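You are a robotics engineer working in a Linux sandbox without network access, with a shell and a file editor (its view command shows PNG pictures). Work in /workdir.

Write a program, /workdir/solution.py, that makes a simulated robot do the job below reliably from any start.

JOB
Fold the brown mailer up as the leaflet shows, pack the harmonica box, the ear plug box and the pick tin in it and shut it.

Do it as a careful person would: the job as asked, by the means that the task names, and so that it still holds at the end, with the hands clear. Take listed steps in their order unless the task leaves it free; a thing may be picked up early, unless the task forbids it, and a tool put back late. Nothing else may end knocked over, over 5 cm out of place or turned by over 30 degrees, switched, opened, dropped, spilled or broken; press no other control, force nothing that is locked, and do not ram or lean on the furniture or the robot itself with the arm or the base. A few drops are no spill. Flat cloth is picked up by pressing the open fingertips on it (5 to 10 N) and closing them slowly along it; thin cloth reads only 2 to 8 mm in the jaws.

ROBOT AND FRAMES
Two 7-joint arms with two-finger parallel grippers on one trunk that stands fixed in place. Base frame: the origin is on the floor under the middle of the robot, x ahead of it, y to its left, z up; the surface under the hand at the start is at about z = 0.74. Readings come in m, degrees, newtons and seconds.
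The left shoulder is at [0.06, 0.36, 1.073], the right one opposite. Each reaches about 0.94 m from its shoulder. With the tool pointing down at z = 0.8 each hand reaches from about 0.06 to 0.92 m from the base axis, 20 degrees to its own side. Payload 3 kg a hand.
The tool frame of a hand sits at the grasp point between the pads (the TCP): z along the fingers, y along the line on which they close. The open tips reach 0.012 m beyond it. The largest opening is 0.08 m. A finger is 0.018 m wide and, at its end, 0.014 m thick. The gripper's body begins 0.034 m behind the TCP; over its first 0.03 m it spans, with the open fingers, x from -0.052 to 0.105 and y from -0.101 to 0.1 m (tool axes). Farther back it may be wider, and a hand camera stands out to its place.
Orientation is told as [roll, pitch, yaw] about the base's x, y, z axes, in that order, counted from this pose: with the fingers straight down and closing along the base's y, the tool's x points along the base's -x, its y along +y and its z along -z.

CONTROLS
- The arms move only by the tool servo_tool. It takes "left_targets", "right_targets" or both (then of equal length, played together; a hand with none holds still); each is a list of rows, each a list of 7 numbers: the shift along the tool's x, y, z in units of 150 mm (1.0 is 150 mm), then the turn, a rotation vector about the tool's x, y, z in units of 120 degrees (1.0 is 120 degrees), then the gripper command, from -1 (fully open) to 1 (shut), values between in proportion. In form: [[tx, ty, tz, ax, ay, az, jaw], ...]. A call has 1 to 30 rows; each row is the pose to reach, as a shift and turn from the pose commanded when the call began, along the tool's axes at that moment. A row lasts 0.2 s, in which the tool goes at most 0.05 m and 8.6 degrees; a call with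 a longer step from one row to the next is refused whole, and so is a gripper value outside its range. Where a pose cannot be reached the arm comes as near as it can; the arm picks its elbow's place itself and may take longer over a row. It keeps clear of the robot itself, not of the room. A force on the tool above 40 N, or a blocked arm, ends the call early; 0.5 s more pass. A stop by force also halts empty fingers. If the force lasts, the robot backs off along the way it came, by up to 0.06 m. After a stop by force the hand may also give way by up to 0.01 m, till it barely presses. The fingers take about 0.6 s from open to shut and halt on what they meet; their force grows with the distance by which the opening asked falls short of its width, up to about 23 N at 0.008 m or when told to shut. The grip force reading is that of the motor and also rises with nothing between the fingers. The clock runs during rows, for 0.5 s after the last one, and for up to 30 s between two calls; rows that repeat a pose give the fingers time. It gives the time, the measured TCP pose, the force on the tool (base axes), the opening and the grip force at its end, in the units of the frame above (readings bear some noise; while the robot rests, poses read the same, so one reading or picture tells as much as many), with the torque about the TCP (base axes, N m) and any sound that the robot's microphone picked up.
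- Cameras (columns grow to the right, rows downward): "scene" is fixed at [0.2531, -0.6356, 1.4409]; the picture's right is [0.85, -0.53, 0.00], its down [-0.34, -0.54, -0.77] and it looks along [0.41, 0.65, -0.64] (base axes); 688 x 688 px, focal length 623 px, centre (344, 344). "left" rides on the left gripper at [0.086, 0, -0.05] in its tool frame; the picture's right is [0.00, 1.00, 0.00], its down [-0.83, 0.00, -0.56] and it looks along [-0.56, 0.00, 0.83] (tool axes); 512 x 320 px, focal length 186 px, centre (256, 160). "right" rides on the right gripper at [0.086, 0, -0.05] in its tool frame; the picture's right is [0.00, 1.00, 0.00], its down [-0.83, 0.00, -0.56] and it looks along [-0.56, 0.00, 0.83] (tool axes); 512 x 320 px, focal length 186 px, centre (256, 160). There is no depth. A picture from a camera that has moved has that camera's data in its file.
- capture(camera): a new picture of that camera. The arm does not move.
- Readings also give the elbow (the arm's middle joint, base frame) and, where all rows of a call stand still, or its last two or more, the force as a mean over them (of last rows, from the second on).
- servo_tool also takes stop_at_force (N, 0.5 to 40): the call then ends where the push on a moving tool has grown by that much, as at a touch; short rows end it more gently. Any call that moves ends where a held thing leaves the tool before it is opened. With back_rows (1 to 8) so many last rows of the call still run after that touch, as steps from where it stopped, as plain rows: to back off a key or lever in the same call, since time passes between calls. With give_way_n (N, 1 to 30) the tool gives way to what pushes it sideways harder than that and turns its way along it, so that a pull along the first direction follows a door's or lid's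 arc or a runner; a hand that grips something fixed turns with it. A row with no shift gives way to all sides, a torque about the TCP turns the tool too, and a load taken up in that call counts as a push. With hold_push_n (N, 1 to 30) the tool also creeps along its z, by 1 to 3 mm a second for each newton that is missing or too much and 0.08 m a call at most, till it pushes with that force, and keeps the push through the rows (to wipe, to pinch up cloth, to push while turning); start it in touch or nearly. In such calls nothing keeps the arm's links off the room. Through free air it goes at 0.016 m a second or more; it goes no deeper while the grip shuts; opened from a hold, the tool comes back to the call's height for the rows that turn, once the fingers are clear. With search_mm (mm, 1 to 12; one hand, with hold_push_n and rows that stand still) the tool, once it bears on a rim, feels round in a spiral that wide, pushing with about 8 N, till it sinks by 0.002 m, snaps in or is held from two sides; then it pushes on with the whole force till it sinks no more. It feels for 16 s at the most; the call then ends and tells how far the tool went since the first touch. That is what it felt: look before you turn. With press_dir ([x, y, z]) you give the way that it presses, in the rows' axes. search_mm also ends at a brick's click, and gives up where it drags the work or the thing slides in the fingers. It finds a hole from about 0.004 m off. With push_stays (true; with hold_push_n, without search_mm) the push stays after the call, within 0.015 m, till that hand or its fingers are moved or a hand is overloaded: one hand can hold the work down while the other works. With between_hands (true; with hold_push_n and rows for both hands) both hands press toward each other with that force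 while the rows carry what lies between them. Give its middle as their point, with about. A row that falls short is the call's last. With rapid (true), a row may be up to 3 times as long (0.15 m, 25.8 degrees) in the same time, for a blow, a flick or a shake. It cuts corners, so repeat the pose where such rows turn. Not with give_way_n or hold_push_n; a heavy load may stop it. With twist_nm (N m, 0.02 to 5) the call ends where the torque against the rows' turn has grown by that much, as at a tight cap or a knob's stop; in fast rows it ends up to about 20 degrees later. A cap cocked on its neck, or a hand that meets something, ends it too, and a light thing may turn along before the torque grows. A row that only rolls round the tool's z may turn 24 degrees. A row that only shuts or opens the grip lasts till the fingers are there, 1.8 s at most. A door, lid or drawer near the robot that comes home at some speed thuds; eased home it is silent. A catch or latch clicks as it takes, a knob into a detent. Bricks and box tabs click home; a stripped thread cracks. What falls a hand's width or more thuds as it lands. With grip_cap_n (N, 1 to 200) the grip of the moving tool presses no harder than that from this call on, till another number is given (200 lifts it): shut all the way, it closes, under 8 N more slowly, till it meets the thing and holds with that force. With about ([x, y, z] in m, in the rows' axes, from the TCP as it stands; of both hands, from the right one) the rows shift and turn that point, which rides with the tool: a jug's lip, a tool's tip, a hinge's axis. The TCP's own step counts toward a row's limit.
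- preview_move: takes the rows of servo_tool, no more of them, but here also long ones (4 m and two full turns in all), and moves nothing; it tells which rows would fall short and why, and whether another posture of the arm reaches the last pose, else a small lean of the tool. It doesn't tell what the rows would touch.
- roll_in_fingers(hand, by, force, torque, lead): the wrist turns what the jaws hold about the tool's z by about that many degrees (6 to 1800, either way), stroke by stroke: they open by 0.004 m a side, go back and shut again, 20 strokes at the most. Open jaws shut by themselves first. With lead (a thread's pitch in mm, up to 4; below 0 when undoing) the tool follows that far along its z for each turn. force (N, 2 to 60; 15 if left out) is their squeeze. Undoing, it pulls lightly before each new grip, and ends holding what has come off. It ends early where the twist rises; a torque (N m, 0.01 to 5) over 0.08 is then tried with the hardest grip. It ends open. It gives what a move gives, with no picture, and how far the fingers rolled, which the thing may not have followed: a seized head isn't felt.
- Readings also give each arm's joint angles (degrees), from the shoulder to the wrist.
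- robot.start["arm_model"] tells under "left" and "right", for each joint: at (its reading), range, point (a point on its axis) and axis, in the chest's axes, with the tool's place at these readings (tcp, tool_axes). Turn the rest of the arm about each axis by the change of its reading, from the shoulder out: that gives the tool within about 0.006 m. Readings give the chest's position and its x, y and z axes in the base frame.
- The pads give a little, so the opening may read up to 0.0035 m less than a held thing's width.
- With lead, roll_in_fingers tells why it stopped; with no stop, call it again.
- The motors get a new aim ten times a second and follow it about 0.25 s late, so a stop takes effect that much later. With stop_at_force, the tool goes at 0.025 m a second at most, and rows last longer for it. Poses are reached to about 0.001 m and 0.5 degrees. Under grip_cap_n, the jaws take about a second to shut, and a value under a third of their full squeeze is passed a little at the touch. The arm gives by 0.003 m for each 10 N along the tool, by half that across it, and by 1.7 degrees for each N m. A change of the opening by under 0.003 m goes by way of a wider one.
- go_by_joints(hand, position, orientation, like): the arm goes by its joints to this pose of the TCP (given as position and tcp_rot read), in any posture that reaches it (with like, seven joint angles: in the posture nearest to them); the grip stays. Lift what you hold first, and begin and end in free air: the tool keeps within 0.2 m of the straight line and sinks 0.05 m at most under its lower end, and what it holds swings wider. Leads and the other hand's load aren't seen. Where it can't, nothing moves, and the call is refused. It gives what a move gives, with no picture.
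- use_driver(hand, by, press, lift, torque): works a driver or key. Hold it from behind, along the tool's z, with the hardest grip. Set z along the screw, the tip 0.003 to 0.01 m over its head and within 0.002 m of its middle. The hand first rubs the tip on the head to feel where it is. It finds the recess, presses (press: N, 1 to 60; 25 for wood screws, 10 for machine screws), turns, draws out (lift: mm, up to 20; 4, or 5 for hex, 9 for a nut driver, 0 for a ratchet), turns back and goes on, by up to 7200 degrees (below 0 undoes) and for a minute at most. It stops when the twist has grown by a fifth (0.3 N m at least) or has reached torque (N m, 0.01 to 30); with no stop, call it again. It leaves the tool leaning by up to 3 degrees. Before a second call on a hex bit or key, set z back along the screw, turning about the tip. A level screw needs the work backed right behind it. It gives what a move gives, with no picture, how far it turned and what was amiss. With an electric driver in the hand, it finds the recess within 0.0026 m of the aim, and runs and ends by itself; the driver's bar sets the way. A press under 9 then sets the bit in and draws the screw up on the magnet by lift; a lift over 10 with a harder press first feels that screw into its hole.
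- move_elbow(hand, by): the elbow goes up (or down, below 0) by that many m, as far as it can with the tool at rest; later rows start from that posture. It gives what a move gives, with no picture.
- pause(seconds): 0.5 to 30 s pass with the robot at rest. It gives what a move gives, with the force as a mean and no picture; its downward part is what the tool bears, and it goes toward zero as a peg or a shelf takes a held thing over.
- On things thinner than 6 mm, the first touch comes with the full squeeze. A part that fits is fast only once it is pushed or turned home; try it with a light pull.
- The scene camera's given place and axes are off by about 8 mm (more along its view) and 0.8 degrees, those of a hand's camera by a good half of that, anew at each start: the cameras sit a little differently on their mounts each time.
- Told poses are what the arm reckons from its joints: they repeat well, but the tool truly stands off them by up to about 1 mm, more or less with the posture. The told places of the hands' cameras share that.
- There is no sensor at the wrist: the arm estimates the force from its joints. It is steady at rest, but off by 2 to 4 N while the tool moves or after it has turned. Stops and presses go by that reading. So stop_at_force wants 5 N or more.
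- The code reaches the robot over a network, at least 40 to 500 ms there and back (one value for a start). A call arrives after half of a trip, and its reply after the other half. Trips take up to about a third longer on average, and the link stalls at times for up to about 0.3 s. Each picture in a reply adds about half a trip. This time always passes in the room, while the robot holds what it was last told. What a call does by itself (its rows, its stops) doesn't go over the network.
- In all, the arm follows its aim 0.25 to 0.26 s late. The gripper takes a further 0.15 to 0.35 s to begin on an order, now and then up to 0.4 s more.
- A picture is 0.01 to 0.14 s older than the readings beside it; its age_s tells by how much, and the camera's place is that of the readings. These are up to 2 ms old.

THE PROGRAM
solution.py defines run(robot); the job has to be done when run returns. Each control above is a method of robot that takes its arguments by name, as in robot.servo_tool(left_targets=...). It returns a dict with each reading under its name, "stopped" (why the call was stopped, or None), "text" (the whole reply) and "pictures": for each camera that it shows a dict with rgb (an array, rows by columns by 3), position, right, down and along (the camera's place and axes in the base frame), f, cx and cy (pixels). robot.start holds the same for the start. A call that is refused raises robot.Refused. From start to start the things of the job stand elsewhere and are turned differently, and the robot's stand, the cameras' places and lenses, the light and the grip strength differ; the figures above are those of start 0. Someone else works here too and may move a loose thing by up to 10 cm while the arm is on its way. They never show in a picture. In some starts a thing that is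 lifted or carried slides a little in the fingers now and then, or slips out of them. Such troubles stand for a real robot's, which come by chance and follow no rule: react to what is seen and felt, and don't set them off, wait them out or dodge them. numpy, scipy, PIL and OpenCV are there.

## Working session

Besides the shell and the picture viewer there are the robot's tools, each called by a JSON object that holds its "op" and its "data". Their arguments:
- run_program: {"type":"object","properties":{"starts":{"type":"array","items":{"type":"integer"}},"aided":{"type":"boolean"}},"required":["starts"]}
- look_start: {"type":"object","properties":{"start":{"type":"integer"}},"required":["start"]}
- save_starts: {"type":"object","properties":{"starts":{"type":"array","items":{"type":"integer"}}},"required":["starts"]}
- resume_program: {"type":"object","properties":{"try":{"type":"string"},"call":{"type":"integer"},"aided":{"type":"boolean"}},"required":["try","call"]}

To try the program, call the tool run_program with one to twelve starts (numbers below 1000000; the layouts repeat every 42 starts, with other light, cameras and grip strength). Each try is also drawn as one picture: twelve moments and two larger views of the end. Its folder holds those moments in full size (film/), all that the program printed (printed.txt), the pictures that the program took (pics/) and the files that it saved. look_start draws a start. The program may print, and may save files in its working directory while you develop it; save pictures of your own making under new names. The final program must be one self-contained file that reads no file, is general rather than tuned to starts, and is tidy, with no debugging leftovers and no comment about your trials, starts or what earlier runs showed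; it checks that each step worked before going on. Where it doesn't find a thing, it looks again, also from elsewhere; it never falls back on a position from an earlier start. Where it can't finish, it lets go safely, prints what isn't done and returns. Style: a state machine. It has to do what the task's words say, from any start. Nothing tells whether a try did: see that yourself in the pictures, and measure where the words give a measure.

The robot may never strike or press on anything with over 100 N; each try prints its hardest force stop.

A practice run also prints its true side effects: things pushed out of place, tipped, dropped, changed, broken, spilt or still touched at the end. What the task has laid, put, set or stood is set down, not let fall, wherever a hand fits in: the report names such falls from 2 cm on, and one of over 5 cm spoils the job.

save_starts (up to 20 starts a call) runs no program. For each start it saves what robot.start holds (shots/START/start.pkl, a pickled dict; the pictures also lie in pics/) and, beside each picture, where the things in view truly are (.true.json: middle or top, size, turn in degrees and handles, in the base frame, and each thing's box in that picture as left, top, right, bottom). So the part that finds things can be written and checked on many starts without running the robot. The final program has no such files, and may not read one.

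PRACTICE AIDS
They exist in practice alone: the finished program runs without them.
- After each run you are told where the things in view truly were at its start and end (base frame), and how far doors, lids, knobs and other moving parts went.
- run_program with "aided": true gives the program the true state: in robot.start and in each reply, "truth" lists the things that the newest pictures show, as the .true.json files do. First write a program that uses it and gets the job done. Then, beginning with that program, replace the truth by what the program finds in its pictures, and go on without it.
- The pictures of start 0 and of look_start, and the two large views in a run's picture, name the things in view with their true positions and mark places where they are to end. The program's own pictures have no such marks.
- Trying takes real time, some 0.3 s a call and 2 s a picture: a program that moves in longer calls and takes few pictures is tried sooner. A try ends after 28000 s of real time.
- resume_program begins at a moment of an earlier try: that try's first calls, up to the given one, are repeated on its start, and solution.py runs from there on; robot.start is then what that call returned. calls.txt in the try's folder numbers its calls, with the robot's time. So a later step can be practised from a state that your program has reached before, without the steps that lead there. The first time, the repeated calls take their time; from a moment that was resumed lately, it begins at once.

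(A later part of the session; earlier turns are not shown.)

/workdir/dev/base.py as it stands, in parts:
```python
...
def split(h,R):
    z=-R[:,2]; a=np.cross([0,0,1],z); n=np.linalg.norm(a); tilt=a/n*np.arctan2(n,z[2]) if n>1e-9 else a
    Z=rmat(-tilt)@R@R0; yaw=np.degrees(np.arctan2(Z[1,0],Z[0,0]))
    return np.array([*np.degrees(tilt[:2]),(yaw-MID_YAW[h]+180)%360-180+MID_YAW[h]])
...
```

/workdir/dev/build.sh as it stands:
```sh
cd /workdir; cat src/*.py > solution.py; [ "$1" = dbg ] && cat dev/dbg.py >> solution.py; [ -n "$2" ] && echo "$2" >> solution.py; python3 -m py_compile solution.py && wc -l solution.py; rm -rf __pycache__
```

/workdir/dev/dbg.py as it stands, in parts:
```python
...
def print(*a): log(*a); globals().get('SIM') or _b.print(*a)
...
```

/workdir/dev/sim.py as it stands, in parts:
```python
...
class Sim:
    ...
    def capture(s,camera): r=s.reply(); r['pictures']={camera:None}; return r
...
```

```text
truly, at the end (base frame, m): brown mailer lid middle [0.482, 0.273, 0.812], turned to 91.9 degrees (shut 90.0, open 0.0); brown mailer left wall top middle [0.397, 0.279, 0.815], turned to 83.0 degrees (shut 90.0, open 0.0); brown mailer back wall middle [0.486, 0.321, 0.778], turned to 90.8 degrees (shut 90.0, open 0.0); brown mailer right wall top middle [0.567, 0.266, 0.815], turned to 81.9 degrees (shut 90.0, open 0.0); brown mailer left inner wall middle [0.401, 0.278, 0.78], turned to 96.4 degrees (shut 90.0, open 0.0); brown mailer left outer wall middle [0.394, 0.279, 0.778], turned to 89.7 degrees (shut 90.0, open 0.0); brown mailer right inner wall middle [0.563, 0.266, 0.78], turned to 97.5 degrees (shut 90.0, open 0.0); folded blue baby shirt middle [0.545, -0.195, 0.77], turned -89.0 degrees; brown mailer right outer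 wall middle [0.57, 0.266, 0.778], turned to 89.7 degrees (shut 90.0, open 0.0); brown mailer tuck flap middle [0.479, 0.226, 0.777], turned to 87.7 degrees (shut 90.0, open 0.0); brown mailer front wall middle [0.478, 0.223, 0.778], turned to 89.5 degrees (shut 90.0, open 0.0); folded grey baby shirt middle [0.553, -0.192, 0.75], turned -91.0 degrees; mailer leaflet middle [0.799, -0.125, 0.873], turned -90.0 degrees; red baby shirt middle [0.584, -0.476, 0.76], its own corners (two of the hem, then the upper outer ends) [[0.519, -0.485, 0.742], [0.527, -0.454, 0.748], [0.533, -0.4, 0.741], [0.612, -0.51, 0.741]], the middle of its top edge [0.595, -0.411, 0.742], 30% lying open
truly, parts that move: brown mailer left front ear turns from 90 (shut) to 0 (open) degrees: -0 at the start, -0 to 148.5 on the way, 89.4 at the end; brown mailer front wall turns from 90 (shut) to 0 (open) degrees: -0 at the start, -0 to 119.3 on the way, 89.5 at the end; brown mailer left outer wall turns from 90 (shut) to 0 (open) degrees: -0 at the start, -3 to 90.3 on the way, 89.7 at the end; brown mailer left wall top turns from 90 (shut) to 0 (open) degrees: -0 at the start, -4 to 99.6 on the way, 83 at the end; brown mailer right front ear turns from 90 (shut) to 0 (open) degrees: -0 at the start, -0 to 147.5 on the way, 89.4 at the end; brown mailer right inner wall turns from 90 (shut) to 0 (open) degrees: 0 at the start, -1.7 to 110 on the way, 97.5 at the end; brown mailer left inner wall turns from 90 (shut) to 0 (open) degrees: -0 at the start, -3.9 to 110.4 on the way, 96.4 at the end; brown mailer left back ear turns from 90 (shut) to 0 (open) degrees: 0 at the start, -48.5 to 140.9 on the way, 89.4 at the end
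The mailer is folded, packed and shut.

start 286: the program ran to its end; ended at 690 s after 294 calls; force stops 0; side effects: none; picture: runs/074_start286/film.png
truly, at the start (base frame, m): brown mailer middle [0.455, 0.249, 0.741], turned -85.0 degrees; harmonica box middle [0.564, -0.082, 0.751], turned -172.0 degrees; brown mailer inside top [0.459, 0.25, 0.743], turned -85.0 degrees; pick tin middle [0.439, -0.074, 0.748], turned -40.0 degrees; brown mailer back wall middle [0.541, 0.257, 0.741], turned to -0.0 degrees (shut 90.0, open 0.0); brown mailer left back ear middle [0.53, 0.363, 0.741], turned to 0.0 degrees (shut 90.0, open 0.0); brown mailer left outer wall middle [0.445, 0.374, 0.741], turned to -0.0 degrees (shut 90.0, open 0.0); brown mailer front wall middle [0.37, 0.242, 0.741], turned to -0.0 degrees (shut 90.0, open 0.0); brown mailer right back ear middle [0.548, 0.15, 0.741], turned to 0.0 degrees (shut 90.0, open 0.0); brown mailer lid middle [0.624, 0.264, 0.741], turned to -0.0 degrees (shut 90.0, open 0.0); brown mailer right outer wall middle [0.466, 0.125, 0.741], turned to -0.0 degrees (shut 90.0, open 0.0); brown mailer left front ear middle [0.363, 0.348, 0.741], turned to -0.0 degrees (shut 90.0, open 0.0); brown mailer left wall top middle [0.441, 0.414, 0.741], turned to -0.0 degrees (shut 90.0, open 0.0); brown mailer left lid wing middle [0.614, 0.367, 0.741], turned to 0.0 degrees (shut 90.0, open 0.0); mailer leaflet middle [0.741, -0.18, 0.873], turned -88.0 degrees; folded blue baby shirt middle [0.495, -0.245, 0.77], turned -89.0 degrees
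truly, at the end (base frame, m): brown mailer lid middle [0.48, 0.203, 0.812], turned to 91.9 degrees (shut 90.0, open 0.0); brown mailer left wall top middle [0.395, 0.209, 0.815], turned to 82.1 degrees (shut 90.0, open 0.0); brown mailer back wall middle [0.484, 0.251, 0.778], turned to 90.8 degrees (shut 90.0, open 0.0); brown mailer right wall top middle [0.565, 0.197, 0.815], turned to 84.4 degrees (shut 90.0, open 0.0); brown mailer left lid wing middle [0.405, 0.211, 0.786], turned to 94.2 degrees (shut 90.0, open 0.0); brown mailer left inner wall middle [0.399, 0.208, 0.78], turned to 97.3 degrees (shut 90.0, open 0.0); brown mailer left outer wall middle [0.392, 0.209, 0.778], turned to 89.7 degrees (shut 90.0, open 0.0); folded blue baby shirt middle [0.495, -0.245, 0.77], turned -89.0 degrees; brown mailer right inner wall middle [0.561, 0.197, 0.78], turned to 95.0 degrees (shut 90.0, open 0.0); brown mailer right outer wall middle [0.568, 0.196, 0.778], turned to 89.6 degrees (shut 90.0, open 0.0); brown mailer tuck flap middle [0.477, 0.156, 0.777], turned to 87.8 degrees (shut 90.0, open 0.0); brown mailer front wall middle [0.477, 0.153, 0.778], turned to 89.6 degrees (shut 90.0, open 0.0); folded grey baby shirt middle [0.503, -0.242, 0.75], turned -91.0 degrees; mailer leaflet middle [0.741, -0.18, 0.873], turned -88.0 degrees
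truly, parts that move: brown mailer back wall turns from 90 (shut) to 0 (open) degrees: -0 at the start, -0 to 152.1 on the way, 90.8 at the end; brown mailer left back ear turns from 90 (shut) to 0 (open) degrees: 0 at the start, -42.8 to 142.6 on the way, 89.4 at the end; brown mailer left outer wall turns from 90 (shut) to 0 (open) degrees: -0 at the start, -3.5 to 90.3 on the way, 89.7 at the end; brown mailer front wall turns from 90 (shut) to 0 (open) degrees: -0 at the start, -0 to 119 on the way, 89.6 at the end; brown mailer right back ear turns from 90 (shut) to 0 (open) degrees: 0 at the start, -42.8 to 140.7 on the way, 89.4 at the end; brown mailer lid turns from 90 (shut) to 0 (open) degrees: -0 at the start, -113.6 to 91.9 on the way, 91.9 at the end; brown mailer right outer wall turns from 90 (shut) to 0 (open) degrees: -0 at the start, -3.1 to 90.3 on the way, 89.6 at the end; brown mailer left front ear turns from 90 (shut) to 0 (open) degrees: -0 at the start, -0 to 148 on the way, 89.4 at the end
The mailer is folded, packed and shut.

start 287: the program ran to its end; ended at 757 s after 301 calls; force stops 0; side effects: none; picture: runs/074_start287/film.png
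truly, at the start (base frame, m): brown mailer middle [0.532, 0.147, 0.741], turned -101.0 degrees; harmonica box middle [0.564, -0.185, 0.751], turned 2.0 degrees; brown mailer inside top [0.536, 0.146, 0.743], turned -101.0 degrees; ear plug box middle [0.451, -0.163, 0.749], turned -148.0 degrees; pick tin middle [0.633, -0.084, 0.748], turned -108.0 degrees; brown mailer front wall middle [0.448, 0.163, 0.741], turned to -0.0 degrees (shut 90.0, open 0.0); brown mailer left front ear middle [0.469, 0.267, 0.741], turned to -0.0 degrees (shut 90.0, open 0.0); brown mailer left outer wall middle [0.555, 0.27, 0.741], turned to -0.0 degrees (shut 90.0, open 0.0); brown mailer back wall middle [0.616, 0.131, 0.741], turned to -0.0 degrees (shut 90.0, open 0.0); brown mailer left wall top middle [0.563, 0.309, 0.741], turned to 0.0 degrees (shut 90.0, open 0.0); brown mailer right front ear middle [0.43, 0.058, 0.741], turned to -0.0 degrees (shut 90.0, open 0.0); brown mailer left back ear middle [0.634, 0.236, 0.741], turned to 0.0 degrees (shut 90.0, open 0.0); brown mailer right outer wall middle [0.509, 0.024, 0.741], turned to -0.0 degrees (shut 90.0, open 0.0); brown mailer right inner wall middle [0.494, -0.053, 0.741], turned to 0.0 degrees (shut 90.0, open 0.0); brown mailer left inner wall middle [0.57, 0.347, 0.741], turned to 0.0 degrees (shut 90.0, open 0.0); folded blue baby shirt middle [0.545, -0.345, 0.77], turned -89.0 degrees
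truly, at the end (base frame, m): brown mailer lid middle [0.478, 0.204, 0.812], turned to 92.2 degrees (shut 90.0, open 0.0); brown mailer left wall top middle [0.393, 0.21, 0.815], turned to 80.4 degrees (shut 90.0, open 0.0); brown mailer back wall middle [0.482, 0.252, 0.778], turned to 90.6 degrees (shut 90.0, open 0.0); brown mailer right wall top middle [0.563, 0.196, 0.815], turned to 80.9 degrees (shut 90.0, open 0.0); brown mailer left lid wing middle [0.404, 0.213, 0.786], turned to 95.3 degrees (shut 90.0, open 0.0); brown mailer left inner wall middle [0.397, 0.21, 0.78], turned to 99.0 degrees (shut 90.0, open 0.0); brown mailer left outer wall middle [0.39, 0.211, 0.778], turned to 89.7 degrees (shut 90.0, open 0.0); brown mailer right inner wall middle [0.559, 0.196, 0.78], turned to 98.4 degrees (shut 90.0, open 0.0); brown mailer right outer wall middle [0.566, 0.196, 0.778], turned to 89.7 degrees (shut 90.0, open 0.0); brown mailer left front ear middle [0.391, 0.183, 0.777], turned to 89.4 degrees (shut 90.0, open 0.0); brown mailer tuck flap middle [0.474, 0.157, 0.777], turned to 87.4 degrees (shut 90.0, open 0.0); brown mailer front wall middle [0.474, 0.154, 0.778], turned to 89.8 degrees (shut 90.0, open 0.0); folded blue baby shirt middle [0.545, -0.345, 0.77], turned -89.0 degrees; folded grey baby shirt middle [0.553, -0.342, 0.75], turned -91.0 degrees; mailer leaflet middle [0.789, -0.3, 0.873], turned -91.0 degrees
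truly, parts that move: brown mailer front wall turns from 90 (shut) to 0 (open) degrees: -0 at the start, -0 to 118.9 on the way, 89.8 at the end; brown mailer left front ear turns from 90 (shut) to 0 (open) degrees: -0 at the start, -0 to 146.8 on the way, 89.4 at the end; brown mailer left outer wall turns from 90 (shut) to 0 (open) degrees: -0 at the start, -2.6 to 90.3 on the way, 89.7 at the end; brown mailer back wall turns from 90 (shut) to 0 (open) degrees: -0 at the start, -0 to 152.1 on the way, 90.6 at the end; brown mailer left wall top turns from 90 (shut) to 0 (open) degrees: 0 at the start, -3.1 to 96.2 on the way, 80.4 at the end; brown mailer right front ear turns from 90 (shut) to 0 (open) degrees: -0 at the start, -0 to 147.5 on the way, 89.4 at the end; brown mailer left back ear turns from 90 (shut) to 0 (open) degrees: 0 at the start, -42.6 to 138.6 on the way, 89.4 at the end; brown mailer right outer wall turns from 90 (shut) to 0 (open) degrees: -0 at the start, -2.8 to 90.3 on the way, 89.7 at the end
The mailer is folded, packed and shut.

start 289: the program ran to its end; ended at 661 s after 286 calls; force stops 0; side effects: none; picture: runs/074_start289/film.png
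truly, at the start (base frame, m): brown mailer middle [0.582, 0.15, 0.741], turned -93.0 degrees; harmonica box middle [0.544, -0.181, 0.751], turned -2.0 degrees; brown mailer inside top [0.586, 0.15, 0.743], turned -93.0 degrees; ear plug box middle [0.449, -0.129, 0.749], turned 93.0 degrees; pick tin middle [0.676, -0.115, 0.748], turned -73.0 degrees; folded blue baby shirt middle [0.595, -0.345, 0.77], turned -89.0 degrees; folded grey baby shirt middle [0.603, -0.342, 0.75], turned -91.0 degrees; brown mailer left wall top middle [0.589, 0.315, 0.741], turned to -0.0 degrees (shut 90.0, open 0.0); brown mailer left outer wall middle [0.588, 0.275, 0.741], turned to -0.0 degrees (shut 90.0, open 0.0); brown mailer left front ear middle [0.503, 0.261, 0.741], turned to -0.0 degrees (shut 90.0, open 0.0); brown mailer left inner wall middle [0.591, 0.354, 0.741], turned to -0.0 degrees (shut 90.0, open 0.0); brown mailer left back ear middle [0.671, 0.253, 0.741], turned to 0.0 degrees (shut 90.0, open 0.0); brown mailer front wall middle [0.497, 0.154, 0.741], turned to -0.0 degrees (shut 90.0, open 0.0); brown mailer right inner wall middle [0.573, -0.053, 0.741], turned to 0.0 degrees (shut 90.0, open 0.0); mailer leaflet middle [0.849, -0.245, 0.873], turned -91.0 degrees; brown mailer back wall middle [0.668, 0.147, 0.741], turned to -0.0 degrees (shut 90.0, open 0.0)
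truly, at the end (base frame, m): brown mailer lid middle [0.508, 0.204, 0.812], turned to 91.9 degrees (shut 90.0, open 0.0); brown mailer left wall top middle [0.423, 0.21, 0.815], turned to 80.3 degrees (shut 90.0, open 0.0); brown mailer back wall middle [0.512, 0.251, 0.778], turned to 90.8 degrees (shut 90.0, open 0.0); brown mailer right wall top middle [0.593, 0.197, 0.815], turned to 80.0 degrees (shut 90.0, open 0.0); brown mailer left lid wing middle [0.434, 0.212, 0.786], turned to 95.5 degrees (shut 90.0, open 0.0); brown mailer left inner wall middle [0.427, 0.209, 0.78], turned to 99.0 degrees (shut 90.0, open 0.0); brown mailer left outer wall middle [0.42, 0.21, 0.778], turned to 89.7 degrees (shut 90.0, open 0.0); brown mailer right inner wall middle [0.59, 0.197, 0.78], turned to 99.3 degrees (shut 90.0, open 0.0); brown mailer right outer wall middle [0.597, 0.196, 0.778], turned to 89.7 degrees (shut 90.0, open 0.0); brown mailer left front ear middle [0.421, 0.182, 0.777], turned to 89.4 degrees (shut 90.0, open 0.0); brown mailer tuck flap middle [0.505, 0.157, 0.777], turned to 87.8 degrees (shut 90.0, open 0.0); brown mailer front wall middle [0.505, 0.154, 0.778], turned to 89.5 degrees (shut 90.0, open 0.0); folded blue baby shirt middle [0.595, -0.345, 0.77], turned -89.0 degrees; folded grey baby shirt middle [0.603, -0.342, 0.75], turned -91.0 degrees
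truly, parts that move: brown mailer left wall top turns from 90 (shut) to 0 (open) degrees: -0 at the start, -2.8 to 92.5 on the way, 80.3 at the end; brown mailer left outer wall turns from 90 (shut) to 0 (open) degrees: -0 at the start, -0.2 to 90.3 on the way, 89.7 at the end; brown mailer left front ear turns from 90 (shut) to 0 (open) degrees: -0 at the start, -0 to 153.8 on the way, 89.4 at the end; brown mailer left inner wall turns from 90 (shut) to 0 (open) degrees: -0 at the start, -2.7 to 107.3 on the way, 99 at the end; brown mailer left back ear turns from 90 (shut) to 0 (open) degrees: 0 at the start, -38 to 140.5 on the way, 89.4 at the end; brown mailer front wall turns from 90 (shut) to 0 (open) degrees: -0 at the start, -0 to 118.4 on the way, 89.5 at the end; brown mailer right inner wall turns from 90 (shut) to 0 (open) degrees: 0 at the start, -1.2 to 110.8 on the way, 99.3 at the end; brown mailer back wall turns from 90 (shut) to 0 (open) degrees: -0 at the start, -0 to 150.9 on the way, 90.8 at the end
The mailer is folded, packed and shut.

start 291: the program ran to its end; ended at 693 s after 306 calls; force stops 0; side effects: none; picture: runs/074_start291/film.png
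truly, at the start (base frame, m): brown mailer middle [0.508, 0.236, 0.741], turned -98.0 degrees; harmonica box middle [0.547, -0.034, 0.751], turned 172.0 degrees; brown mailer inside top [0.512, 0.235, 0.743], turned -98.0 degrees; ear plug box middle [0.404, -0.021, 0.749], turned -133.0 degrees; pick tin middle [0.635, 0.054, 0.748], turned 128.0 degrees; brown mailer left front ear middle [0.439, 0.353, 0.741], turned to -0.0 degrees (shut 90.0, open 0.0); brown mailer left outer wall middle [0.525, 0.36, 0.741], turned to -0.0 degrees (shut 90.0, open 0.0); brown mailer left wall top middle [0.53, 0.399, 0.741], turned to 0.0 degrees (shut 90.0, open 0.0); mailer leaflet middle [0.791, -0.125, 0.873], turned -87.0 degrees; brown mailer left inner wall middle [0.535, 0.438, 0.741], turned to 0.0 degrees (shut 90.0, open 0.0); brown mailer front wall middle [0.424, 0.247, 0.741], turned to -0.0 degrees (shut 90.0, open 0.0); brown mailer left back ear middle [0.606, 0.33, 0.741], turned to 0.0 degrees (shut 90.0, open 0.0); brown mailer back wall middle [0.593, 0.224, 0.741], turned to -0.0 degrees (shut 90.0, open 0.0); folded blue baby shirt middle [0.545, -0.195, 0.77], turned -89.0 degrees; brown mailer right front ear middle [0.411, 0.141, 0.741], turned to -0.0 degrees (shut 90.0, open 0.0); folded grey baby shirt middle [0.553, -0.192, 0.75], turned -91.0 degrees
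truly, at the end (base frame, m): brown mailer lid middle [0.479, 0.239, 0.812], turned to 92.1 degrees (shut 90.0, open 0.0); brown mailer left wall top middle [0.394, 0.244, 0.815], turned to 81.8 degrees (shut 90.0, open 0.0); brown mailer back wall middle [0.482, 0.287, 0.778], turned to 90.6 degrees (shut 90.0, open 0.0); brown mailer right wall top middle [0.564, 0.233, 0.815], turned to 81.3 degrees (shut 90.0, open 0.0); brown mailer left inner wall middle [0.397, 0.244, 0.78], turned to 97.6 degrees (shut 90.0, open 0.0); brown mailer left outer wall middle [0.39, 0.245, 0.778], turned to 89.7 degrees (shut 90.0, open 0.0); brown mailer right inner wall middle [0.56, 0.233, 0.78], turned to 98.1 degrees (shut 90.0, open 0.0); folded blue baby shirt middle [0.545, -0.195, 0.77], turned -89.0 degrees; brown mailer right outer wall middle [0.567, 0.233, 0.778], turned to 89.7 degrees (shut 90.0, open 0.0); brown mailer tuck flap middle [0.476, 0.193, 0.777], turned to 87.5 degrees (shut 90.0, open 0.0); brown mailer front wall middle [0.475, 0.19, 0.778], turned to 89.8 degrees (shut 90.0, open 0.0); folded grey baby shirt middle [0.553, -0.192, 0.75], turned -91.0 degrees; mailer leaflet middle [0.791, -0.125, 0.873], turned -87.0 degrees; red baby shirt middle [0.584, -0.476, 0.76], its own corners (two of the hem, then the upper outer ends) [[0.519, -0.485, 0.742], [0.527, -0.454, 0.748], [0.533, -0.4, 0.741], [0.612, -0.51, 0.741]], the middle of its top edge [0.595, -0.411, 0.742], 30% lying open
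truly, parts that move: brown mailer left front ear turns from 90 (shut) to 0 (open) degrees: -0 at the start, -0 to 149.7 on the way, 89.4 at the end; brown mailer left outer wall turns from 90 (shut) to 0 (open) degrees: -0 at the start, -2.9 to 90.3 on the way, 89.7 at the end; brown mailer left wall top turns from 90 (shut) to 0 (open) degrees: 0 at the start, -2.9 to 95 on the way, 81.8 at the end; brown mailer left inner wall turns from 90 (shut) to 0 (open) degrees: 0 at the start, -2.7 to 111.2 on the way, 97.6 at the end; brown mailer front wall turns from 90 (shut) to 0 (open) degrees: -0 at the start, -0 to 118.4 on the way, 89.8 at the end; brown mailer left back ear turns from 90 (shut) to 0 (open) degrees: 0 at the start, -37.7 to 141.9 on the way, 89.4 at the end; brown mailer back wall turns from 90 (shut) to 0 (open) degrees: -0 at the start, -0 to 150.9 on the way, 90.6 at the end; brown mailer right front ear turns from 90 (shut) to 0 (open) degrees: -0 at the start, -0 to 150.1 on the way, 89.4 at the end
The mailer is folded, packed and shut.

start 293: the program ran to its end; ended at 737 s after 312 calls; force stops 0; side effects: none; picture: runs/074_start293/film.png
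truly, at the start (base frame, m): brown mailer middle [0.432, 0.231, 0.741], turned -73.0 degrees; harmonica box middle [0.495, -0.09, 0.751], turned -22.0 degrees; brown mailer inside top [0.436, 0.232, 0.743], turned -73.0 degrees; ear plug box middle [0.357, 0.015, 0.749], turned -143.0 degrees; pick tin middle [0.627, 0.067, 0.748], turned 48.0 degrees; folded blue baby shirt middle [0.495, -0.245, 0.77], turned -89.0 degrees; folded grey baby shirt middle [0.503, -0.242, 0.75], turned -91.0 degrees; brown mailer right inner wall middle [0.491, 0.036, 0.741], turned to 0.0 degrees (shut 90.0, open 0.0); mailer leaflet middle [0.745, -0.206, 0.873], turned -91.0 degrees; brown mailer right wall top middle [0.479, 0.073, 0.741], turned to 0.0 degrees (shut 90.0, open 0.0); brown mailer left lid wing middle [0.563, 0.379, 0.741], turned to 0.0 degrees (shut 90.0, open 0.0); brown mailer left back ear middle [0.481, 0.357, 0.741], turned to 0.0 degrees (shut 90.0, open 0.0); brown mailer lid middle [0.594, 0.28, 0.741], turned to -0.0 degrees (shut 90.0, open 0.0); brown mailer right outer wall middle [0.468, 0.111, 0.741], turned to -0.0 degrees (shut 90.0, open 0.0); brown mailer back wall middle [0.514, 0.256, 0.741], turned to -0.0 degrees (shut 90.0, open 0.0); brown mailer left outer wall middle [0.396, 0.351, 0.741], turned to -0.0 degrees (shut 90.0, open 0.0)
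truly, at the end (base frame, m): brown mailer lid middle [0.478, 0.245, 0.812], turned to 91.8 degrees (shut 90.0, open 0.0); brown mailer left wall top middle [0.393, 0.251, 0.815], turned to 82.5 degrees (shut 90.0, open 0.0); brown mailer back wall middle [0.481, 0.293, 0.778], turned to 90.9 degrees (shut 90.0, open 0.0); brown mailer right wall top middle [0.562, 0.238, 0.815], turned to 82.8 degrees (shut 90.0, open 0.0); brown mailer left lid wing middle [0.403, 0.253, 0.786], turned to 94.1 degrees (shut 90.0, open 0.0); brown mailer left inner wall middle [0.396, 0.25, 0.78], turned to 96.8 degrees (shut 90.0, open 0.0); brown mailer left outer wall middle [0.389, 0.251, 0.778], turned to 89.7 degrees (shut 90.0, open 0.0); brown mailer right inner wall middle [0.559, 0.239, 0.78], turned to 96.6 degrees (shut 90.0, open 0.0); folded blue baby shirt middle [0.495, -0.245, 0.77], turned -89.0 degrees; brown mailer right outer wall middle [0.566, 0.238, 0.778], turned to 89.7 degrees (shut 90.0, open 0.0); brown mailer left front ear middle [0.391, 0.223, 0.777], turned to 89.4 degrees (shut 90.0, open 0.0); brown mailer tuck flap middle [0.474, 0.198, 0.777], turned to 87.8 degrees (shut 90.0, open 0.0); brown mailer front wall middle [0.474, 0.195, 0.778], turned to 89.5 degrees (shut 90.0, open 0.0); folded grey baby shirt middle [0.503, -0.242, 0.75], turned -91.0 degrees; mailer leaflet middle [0.748, -0.21, 0.873], turned -91.0 degrees
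truly, parts that move: brown mailer right inner wall turns from 90 (shut) to 0 (open) degrees: 0 at the start, -1.2 to 110.5 on the way, 96.6 at the end; brown mailer right wall top turns from 90 (shut) to 0 (open) degrees: 0 at the start, -1.4 to 99.3 on the way, 82.8 at the end; brown mailer left lid wing turns from 90 (shut) to 0 (open) degrees: 0 at the start, -1.7 to 158.4 on the way, 94.1 at the end; brown mailer left back ear turns from 90 (shut) to 0 (open) degrees: 0 at the start, -45.3 to 145.6 on the way, 89.4 at the end; brown mailer lid turns from 90 (shut) to 0 (open) degrees: -0 at the start, -112.4 to 91.9 on the way, 91.8 at the end; brown mailer right outer wall turns from 90 (shut) to 0 (open) degrees: -0 at the start, -2.1 to 90.1 on the way, 89.7 at the end; brown mailer back wall turns from 90 (shut) to 0 (open) degrees: -0 at the start, -0 to 152.7 on the way, 90.9 at the end; brown mailer left outer wall turns from 90 (shut) to 0 (open) degrees: -0 at the start, -0 to 90.3 on the way, 89.7 at the end
The mailer is folded, packed and shut.

start 311: the program ran to its end; ended at 819 s after 337 calls; force stops 0; side effects: none; picture: runs/074_start311/film.png
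truly, at the start (base frame, m): brown mailer middle [0.563, 0.287, 0.741], turned -61.0 degrees; harmonica box middle [0.585, -0.017, 0.751], turned 2.0 degrees; brown mailer inside top [0.566, 0.289, 0.743], turned -61.0 degrees; ear plug box middle [0.478, 0.015, 0.749], turned -13.0 degrees; pick tin middle [0.676, -0.007, 0.748], turned -91.0 degrees; folded blue baby shirt middle [0.595, -0.195, 0.77], turned -89.0 degrees; folded grey baby shirt middle [0.603, -0.192, 0.75], turned -91.0 degrees; brown mailer left front ear middle [0.438, 0.34, 0.741], turned to -0.0 degrees (shut 90.0, open 0.0); brown mailer left outer wall middle [0.502, 0.397, 0.741], turned to -0.0 degrees (shut 90.0, open 0.0); brown mailer left wall top middle [0.483, 0.432, 0.741], turned to 0.0 degrees (shut 90.0, open 0.0); brown mailer left inner wall middle [0.465, 0.466, 0.741], turned to 0.0 degrees (shut 90.0, open 0.0); brown mailer front wall middle [0.488, 0.246, 0.741], turned to -0.0 degrees (shut 90.0, open 0.0); mailer leaflet middle [0.83, -0.142, 0.873], turned -89.0 degrees; brown mailer left back ear middle [0.585, 0.421, 0.741], turned to 0.0 degrees (shut 90.0, open 0.0); brown mailer right front ear middle [0.54, 0.154, 0.741], turned to -0.0 degrees (shut 90.0, open 0.0); brown mailer right inner wall middle [0.661, 0.109, 0.741], turned to 0.0 degrees (shut 90.0, open 0.0)
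truly, at the end (base frame, m): brown mailer lid middle [0.512, 0.204, 0.812], turned to 92.6 degrees (shut 90.0, open 0.0); brown mailer left wall top middle [0.426, 0.209, 0.815], turned to 82.1 degrees (shut 90.0, open 0.0); brown mailer back wall middle [0.515, 0.251, 0.778], turned to 90.2 degrees (shut 90.0, open 0.0); brown mailer right wall top middle [0.596, 0.196, 0.815], turned to 81.6 degrees (shut 90.0, open 0.0); brown mailer left inner wall middle [0.43, 0.209, 0.78], turned to 97.2 degrees (shut 90.0, open 0.0); brown mailer left outer wall middle [0.423, 0.209, 0.778], turned to 89.7 degrees (shut 90.0, open 0.0); brown mailer right inner wall middle [0.593, 0.196, 0.78], turned to 97.7 degrees (shut 90.0, open 0.0); brown mailer right outer wall middle [0.6, 0.195, 0.778], turned to 89.7 degrees (shut 90.0, open 0.0); brown mailer tuck flap middle [0.508, 0.157, 0.777], turned to 87.0 degrees (shut 90.0, open 0.0); brown mailer front wall middle [0.508, 0.154, 0.778], turned to 90.2 degrees (shut 90.0, open 0.0); folded blue baby shirt middle [0.595, -0.195, 0.77], turned -89.0 degrees; folded grey baby shirt middle [0.603, -0.192, 0.75], turned -91.0 degrees; mailer leaflet middle [0.83, -0.142, 0.873], turned -89.0 degrees
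truly, parts that move: brown mailer left front ear turns from 90 (shut) to 0 (open) degrees: -0 at the start, -0 to 147.9 on the way, 89.4 at the end; brown mailer left outer wall turns from 90 (shut) to 0 (open) degrees: -0 at the start, -0.1 to 90.3 on the way, 89.7 at the end; brown mailer left wall top turns from 90 (shut) to 0 (open) degrees: 0 at the start, -0.4 to 97.7 on the way, 82.1 at the end; brown mailer left inner wall turns from 90 (shut) to 0 (open) degrees: 0 at the start, -0.3 to 110.7 on the way, 97.2 at the end; brown mailer front wall turns from 90 (shut) to 0 (open) degrees: -0 at the start, -0 to 117.4 on the way, 90.2 at the end; brown mailer left back ear turns from 90 (shut) to 0 (open) degrees: 0 at the start, -48.7 to 145.8 on the way, 89.4 at the end; brown mailer right front ear turns from 90 (shut) to 0 (open) degrees: -0 at the start, -0 to 152.9 on the way, 89.4 at the end; brown mailer right inner wall turns from 90 (shut) to 0 (open) degrees: 0 at the start, -0.9 to 111.8 on the way, 97.7 at the end
The mailer is folded, packed and shut.
```

```bash
cd /workdir && rm -rf src_074 && cp -r src src_074
tail -32 runs/074_start271/calls.txt | cut -c1-200; cat runs/074_start271/printed.txt | head -5 | cut -c1-200; ls runs/074_start271/film; ls runs/074_start271/pics | tail -6
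```

```text
111 291.2 s servo_tool
112 293.9 s servo_tool
113 299.6 s pause
114 302.9 s servo_tool
115 303.0 s capture
116 303.3 s capture
117 307.9 s servo_tool
118 310.6 s servo_tool
119 313.6 s servo_tool
120 317.1 s servo_tool
121 319.2 s go_by_joints
122 319.3 s capture
123 319.6 s capture
124 321.3 s servo_tool
125 322.4 s servo_tool
126 323.3 s servo_tool
127 325.7 s servo_tool
128 327.8 s servo_tool
129 329.5 s servo_tool
130 331.9 s servo_tool
131 336.2 s servo_tool
132 337.3 s servo_tool
133 337.5 s capture
134 337.7 s capture
135 343.9 s servo_tool
136 348.3 s servo_tool
137 350.9 s servo_tool
138 352.1 s servo_tool
139 355.3 s servo_tool
140 359.4 s servo_tool
141 362.3 s servo_tool
142 365.7 s servo_tool
Stopped at "roll in the left wall": a hand is blocked.
Not done: roll in the left wall, roll in the right wall, fold the right wing, fold the left wing, open the lid, turn the box, pack the ear plug box, pack the pick tin, pack the harmonica box, bring th
00_0s.png
01_22s.png
02_42s.png
03_71s.png
04_93s.png
05_111s.png
06_143s.png
07_177s.png
08_209s.png
09_266s.png
10_317s.png
11_366s.png
155_right.json
155_right.png
166_left.json
166_left.png
167_right.json
167_right.png
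```

View /workdir/runs/074_start271/film.png

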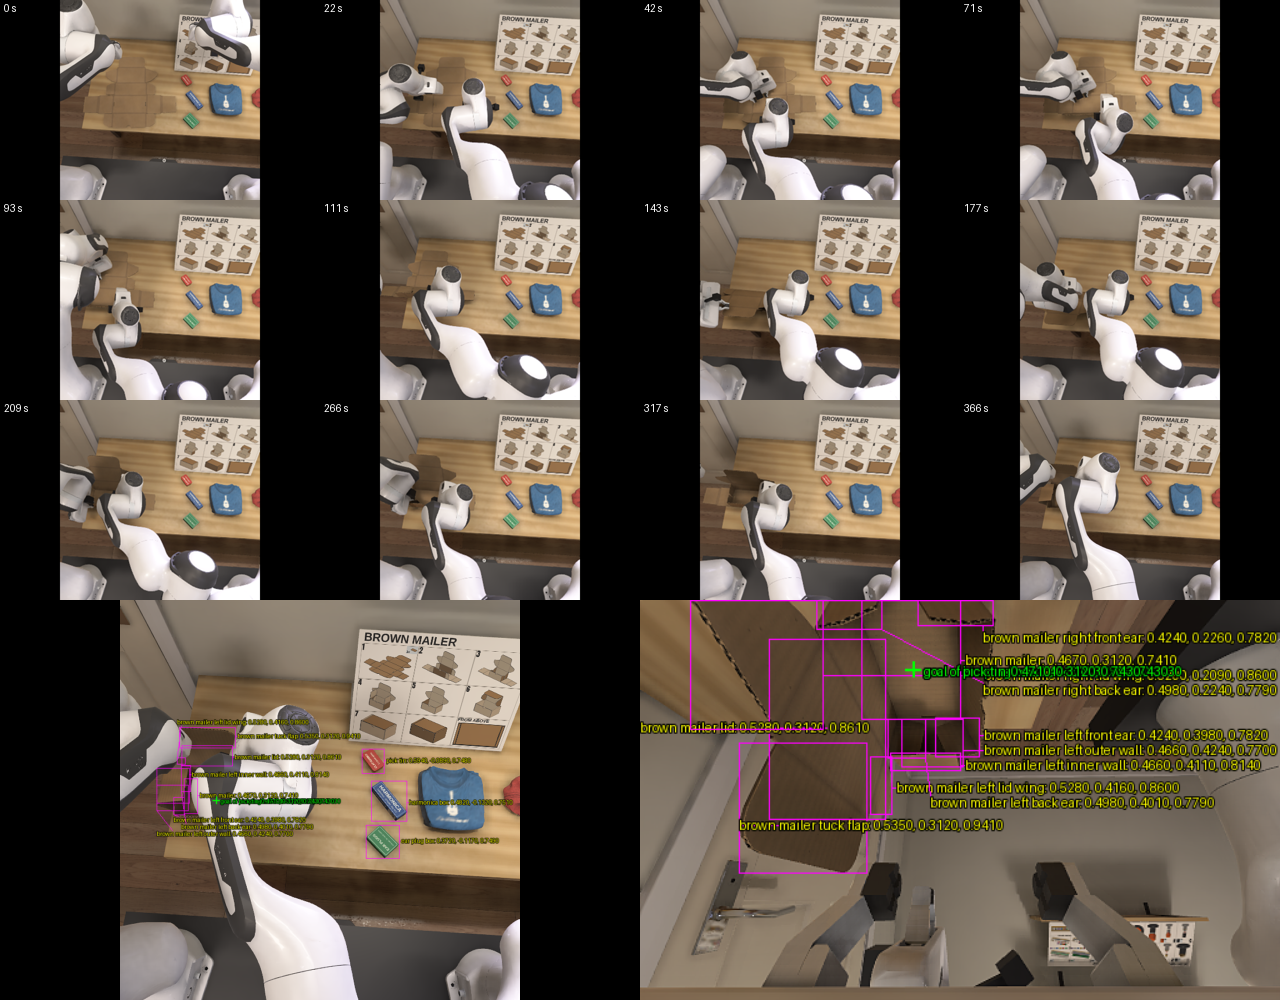

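```bash
cd /workdir && sh dev/build.sh dbg 'UNTIL=15'; cat dev/craft.py
```

```text
1866 solution.py
"""craft.py RUN STATE CALL x y yaw : resume blob for a packing state of a run made without logs"""
from off import *
import pickle
run,i,n='runs/'+sys.argv[1],int(sys.argv[2]),int(sys.argv[3]); e=surveyed(run)
d=pickle.loads(pickle.load(open('runs/061_start206/state.pkl','rb'))[i]); d['n']=n
st=d['eyes']['state']; st.update({k:v for k,v in e.state.items() if 'camera' in k or 'white' in k or 'mount' in k}); st.update(zip(POSE,map(float,sys.argv[4:7])))
d['eyes'].update(table_corner=e.table_corner,leaflet=e.leaflet,things={k:v.pose for k,v in e.things.items()})
open('solution.py','a').write(f'RESUME={pickle.dumps(d)!r}\nNOAIM=1\n')
```

{"op": "run_program", "data": {"starts": [271], "aided": true}}

```text
start 271: the program ran to its end; ended at 365 s after 142 calls; force stops 0; side effects: mailer front is still touched; picture: runs/075_start271/film.png
truly, at the start (base frame, m): brown mailer middle [0.442, 0.202, 0.741], turned -86.0 degrees; harmonica box middle [0.482, -0.132, 0.751], turned -141.0 degrees; brown mailer inside top [0.446, 0.203, 0.743], turned -86.0 degrees; ear plug box middle [0.372, -0.117, 0.749], turned 46.0 degrees; pick tin middle [0.594, -0.089, 0.748], turned 37.0 degrees; mailer leaflet middle [0.746, -0.233, 0.873], turned -91.0 degrees; folded blue baby shirt middle [0.495, -0.295, 0.77], turned -89.0 degrees; brown mailer left back ear middle [0.519, 0.314, 0.741], turned to 0.0 degrees (shut 90.0, open 0.0); folded grey baby shirt middle [0.503, -0.292, 0.75], turned -91.0 degrees; brown mailer back wall middle [0.528, 0.208, 0.741], turned to -0.0 degrees (shut 90.0, open 0.0); brown mailer left outer wall middle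 [0.434, 0.327, 0.741], turned to -0.0 degrees (shut 90.0, open 0.0); brown mailer left lid wing middle [0.603, 0.317, 0.741], turned to 0.0 degrees (shut 90.0, open 0.0); brown mailer left wall top middle [0.431, 0.367, 0.741], turned to -0.0 degrees (shut 90.0, open 0.0); brown mailer lid middle [0.611, 0.214, 0.741], turned to -0.0 degrees (shut 90.0, open 0.0); brown mailer left inner wall middle [0.429, 0.406, 0.741], turned to -0.0 degrees (shut 90.0, open 0.0); brown mailer left front ear middle [0.351, 0.303, 0.741], turned to -0.0 degrees (shut 90.0, open 0.0)
truly, at the end (base frame, m): brown mailer middle [0.464, 0.314, 0.742], turned -90.0 degrees; harmonica box middle [0.482, -0.132, 0.751], turned -141.0 degrees; brown mailer inside top [0.468, 0.314, 0.743], turned -90.0 degrees; ear plug box middle [0.372, -0.117, 0.749], turned 46.0 degrees; pick tin middle [0.594, -0.089, 0.748], turned 37.0 degrees; brown mailer right front ear middle [0.436, 0.229, 0.777], turned to 87.3 degrees (shut 90.0, open 0.0); brown mailer left wall top middle [0.464, 0.4, 0.815], turned to 84.7 degrees (shut 90.0, open 0.0); brown mailer front wall middle [0.415, 0.315, 0.778], turned to 89.7 degrees (shut 90.0, open 0.0); brown mailer left lid wing middle [0.521, 0.418, 0.86], turned to -1.2 degrees (shut 90.0, open 0.0); brown mailer left inner wall middle [0.464, 0.396, 0.78], turned to 94.7 degrees (shut 90.0, open 0.0); brown mailer left outer wall middle [0.464, 0.403, 0.778], turned to 89.6 degrees (shut 90.0, open 0.0); brown mailer right back ear middle [0.493, 0.226, 0.778], turned to 80.9 degrees (shut 90.0, open 0.0); brown mailer left front ear middle [0.437, 0.4, 0.777], turned to 89.4 degrees (shut 90.0, open 0.0); brown mailer left back ear middle [0.494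, 0.399, 0.778], turned to 89.4 degrees (shut 90.0, open 0.0); brown mailer lid middle [0.52, 0.314, 0.862], turned to 1.0 degrees (shut 90.0, open 0.0); brown mailer right outer wall middle [0.463, 0.189, 0.742], turned to 0.6 degrees (shut 90.0, open 0.0)
truly, parts that move: brown mailer left back ear turns from 90 (shut) to 0 (open) degrees: 0 at the start, -43.4 to 145.7 on the way, 89.4 at the end; brown mailer back wall turns from 90 (shut) to 0 (open) degrees: -0 at the start, -0 to 152.3 on the way, 86.1 at the end; brown mailer left outer wall turns from 90 (shut) to 0 (open) degrees: -0 at the start, -3.3 to 90.1 on the way, 89.6 at the end; brown mailer left lid wing turns from 90 (shut) to 0 (open) degrees: 0 at the start, -1.5 to 0.9 on the way, -1.2 at the end; brown mailer left wall top turns from 90 (shut) to 0 (open) degrees: -0 at the start, -3 to 99 on the way, 84.7 at the end; brown mailer lid turns from 90 (shut) to 0 (open) degrees: -0 at the start, -0.7 to 9.2 on the way, 1 at the end; brown mailer left inner wall turns from 90 (shut) to 0 (open) degrees: -0 at the start, -3 to 99.9 on the way, 94.7 at the end; brown mailer left front ear turns from 90 (shut) to 0 (open) degrees: -0 at the start, -0 to 150 on the way, 89.4 at the end
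The mailer is folded, packed and shut.
```

```bash
cd /workdir && sh dev/build.sh; sed -n '/^-- 14/,$p' runs/075_start271/log.txt | cut -c1-230 | head -40
```

```text
1776 solution.py
-- 14 straighten the back wall #115
  14.1 #116 t=310 L0 r3[4 2 6] 
  14.2 #117 t=312 L0 r3[1 -1 7] BW=91 | 465 313 0 0
  14.3 #118 t=316 L0 r3[2 -4 7]  | 465 314 0 0
  14.4 #119 t=319 L80 r3 
  14.5 #120 t=321 l80 r3 
  loc #122 q=0.55 v2 0.2s moved 0 2 0 err 0.2 0.2 -0.7
  meas BW=91 true 91
-- 15 roll in the left wall #122
  15.1 #123 t=323 l80 R3 
  15.2 #124 t=324 l80 R3 
  15.3 #125 t=325 L80 r3 
  15.4 #126 t=327 L0 r3[2 1 7]  | 464 314 0 0
  15.5 #127 t=329 l0 R3 FW=83 BW=88 RO=11 | 462 309 0 16
  15.6 #128 t=331 L0[1 8 2] r3 LO=-3 LT=-3 LI=-3 | 463 307 0 16
  15.7 #129 t=334 l0 R3[-2 -2 8] FW=87 LO=15 LT=11 LI=10 RO=0 | 463 314 0 0
  15.8 #130 t=338 L34 r3 LBE=88 LO=84 LI=6
  15.9 #131 t=339 l34 R3[-0 2 7] FW=90
  loc #133 q=0.56 v2 0.2s moved -1 -1 0 err 1.2 -0.4 -0.5
  meas LO=84 true 84
  15.10 #134 t=346 L35[-1 -1 8] r3 LO=90 LT=99 LI=24
  15.11 #135 t=349 L21 r3 LI=64 | 464 314 0 0
  15.12 #136 t=352 L12 r3 LT=80 LI=99 | 464 313 0 0 NOTE heard: click NOTE stopped in row 7 (left hand): the held thing left the tool
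  15.13 #137 t=357 L9 R3[0 2 8]  | 464 315 0 1
  15.14 #138 t=358 L10 r3[1 2 8] 
  15.15 #139 t=360 L10[-3 0 12] r3[3 6 8]  | 464 314 0 0
  15.16 #140 t=362 L10[-0 -1 14] r3[1 4 7] LT=85 LI=96
  15.17 #141 t=364 L31 r3[2 5 5] 
  15.18 #142 t=365 L31 r3[1 4 7] 
The mailer is folded, packed and shut.
END FW=90 BW=86 LID=1 TF=1 LFE=89 LBE=89 LW=-1 LO=90 LT=85 LI=95 RFE=87 RBE=81 RW=-1 RO=1 RT=1 RI=2
```

```bash
cd /workdir && cat > solution.py <<'E'
def run(robot):
    s=robot.start
    print('STOP', s['stopped'])
    print({k:s[k] for k in s if k.startswith('left') and 'joint' not in k and 'elbow' not in k}, s['right_wrist_force'])
    print([l[:200] for l in s['text'].split('\n') if l.startswith('heard')])
    robot.capture(camera='left'); robot.capture(camera='right')
E
```

```text
(no output)
```

{"op": "resume_program", "data": {"try": "074_start271", "call": 137}}

```text
start 271: the program ran to its end; ended at 352 s after 2 calls; force stops 0; side effects: mailer front is still touched; picture: runs/076_start271/film.png
truly, at the start (base frame, m): brown mailer middle [0.442, 0.202, 0.741], turned -86.0 degrees; harmonica box middle [0.482, -0.132, 0.751], turned -141.0 degrees; brown mailer inside top [0.446, 0.203, 0.743], turned -86.0 degrees; ear plug box middle [0.372, -0.117, 0.749], turned 46.0 degrees; pick tin middle [0.594, -0.089, 0.748], turned 37.0 degrees; mailer leaflet middle [0.746, -0.233, 0.873], turned -91.0 degrees; folded blue baby shirt middle [0.495, -0.295, 0.77], turned -89.0 degrees; brown mailer left back ear middle [0.519, 0.314, 0.741], turned to 0.0 degrees (shut 90.0, open 0.0); folded grey baby shirt middle [0.503, -0.292, 0.75], turned -91.0 degrees; brown mailer back wall middle [0.528, 0.208, 0.741], turned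 to -0.0 degrees (shut 90.0, open 0.0); brown mailer left outer wall middle [0.434, 0.327, 0.741], turned to -0.0 degrees (shut 90.0, open 0.0); brown mailer left lid wing middle [0.603, 0.317, 0.741], turned to 0.0 degrees (shut 90.0, open 0.0); brown mailer left wall top middle [0.431, 0.367, 0.741], turned to -0.0 degrees (shut 90.0, open 0.0); brown mailer lid middle [0.611, 0.214, 0.741], turned to -0.0 degrees (shut 90.0, open 0.0); brown mailer left inner wall middle [0.429, 0.406, 0.741], turned to -0.0 degrees (shut 90.0, open 0.0); brown mailer left front ear middle [0.351, 0.303, 0.741], turned to -0.0 degrees (shut 90.0, open 0.0)
truly, at the end (base frame, m): brown mailer middle [0.464, 0.313, 0.742], turned -91.0 degrees; harmonica box middle [0.482, -0.132, 0.751], turned -141.0 degrees; ear plug box middle [0.372, -0.117, 0.749], turned 46.0 degrees; pick tin middle [0.594, -0.089, 0.748], turned 37.0 degrees; brown mailer left inner wall middle [0.465, 0.394, 0.782], turned to 109.6 degrees (shut 90.0, open 0.0); brown mailer left outer wall middle [0.466, 0.401, 0.779], turned to 90.0 degrees (shut 90.0, open 0.0); brown mailer left wall top middle [0.465, 0.398, 0.816], turned to 69.1 degrees (shut 90.0, open 0.0); brown mailer left front ear middle [0.438, 0.398, 0.777], turned to 89.6 degrees (shut 90.0, open 0.0); brown mailer left back ear middle [0.496, 0.397, 0.779], turned to 89.5 degrees (shut 90.0, open 0.0); brown mailer right front ear middle [0.435, 0.227, 0.777], turned to 87.0 degrees (shut 90.0, open 0.0); brown mailer front wall middle [0.415, 0.314, 0.778], turned to 89.7 degrees (shut 90.0, open 0.0); brown mailer right back ear middle [0.493, 0.224, 0.778], turned to 81.7 degrees (shut 90.0, open 0.0); brown mailer left lid wing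 middle [0.525, 0.415, 0.861], turned to -1.2 degrees (shut 90.0, open 0.0); brown mailer right outer wall middle [0.462, 0.188, 0.742], turned to 0.5 degrees (shut 90.0, open 0.0); brown mailer back wall middle [0.516, 0.312, 0.778], turned to 84.8 degrees (shut 90.0, open 0.0); brown mailer lid middle [0.523, 0.311, 0.862], turned to 1.0 degrees (shut 90.0, open 0.0)
truly, parts that move: brown mailer left back ear turns from 90 (shut) to 0 (open) degrees: 0 at the start, -41.6 to 140.7 on the way, 89.5 at the end; brown mailer back wall turns from 90 (shut) to 0 (open) degrees: -0 at the start, -0 to 151.9 on the way, 84.8 at the end; brown mailer left outer wall turns from 90 (shut) to 0 (open) degrees: -0 at the start, -3.3 to 90.3 on the way, 90 at the end; brown mailer left lid wing turns from 90 (shut) to 0 (open) degrees: 0 at the start, -1.5 to 0.8 on the way, -1.2 at the end; brown mailer left wall top turns from 90 (shut) to 0 (open) degrees: -0 at the start, -3.5 to 95.7 on the way, 69.1 at the end; brown mailer lid turns from 90 (shut) to 0 (open) degrees: -0 at the start, -0.3 to 9.1 on the way, 1 at the end; brown mailer left inner wall turns from 90 (shut) to 0 (open) degrees: -0 at the start, -3.4 to 109.6 on the way, 109.6 at the end; brown mailer left front ear turns from 90 (shut) to 0 (open) degrees: -0 at the start, -0 to 148.3 on the way, 89.6 at the end
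STOP stopped in row 6 (left hand): the held thing left the tool; the commanded pose is now the measured one
{'left_position': [0.4584, 0.3969, 0.7931], 'left_tcp_rot': [0.0, 0.0, -1.2], 'left_wrist_force': [-2.1, -3.5, 1.3], 'left_moment': [-0.07, -0.28, -0.14], 'left_grip_width': 0.0135, 'left_grasp_force': 5.1} [0.5, 4.7, -1.1]
[]
```

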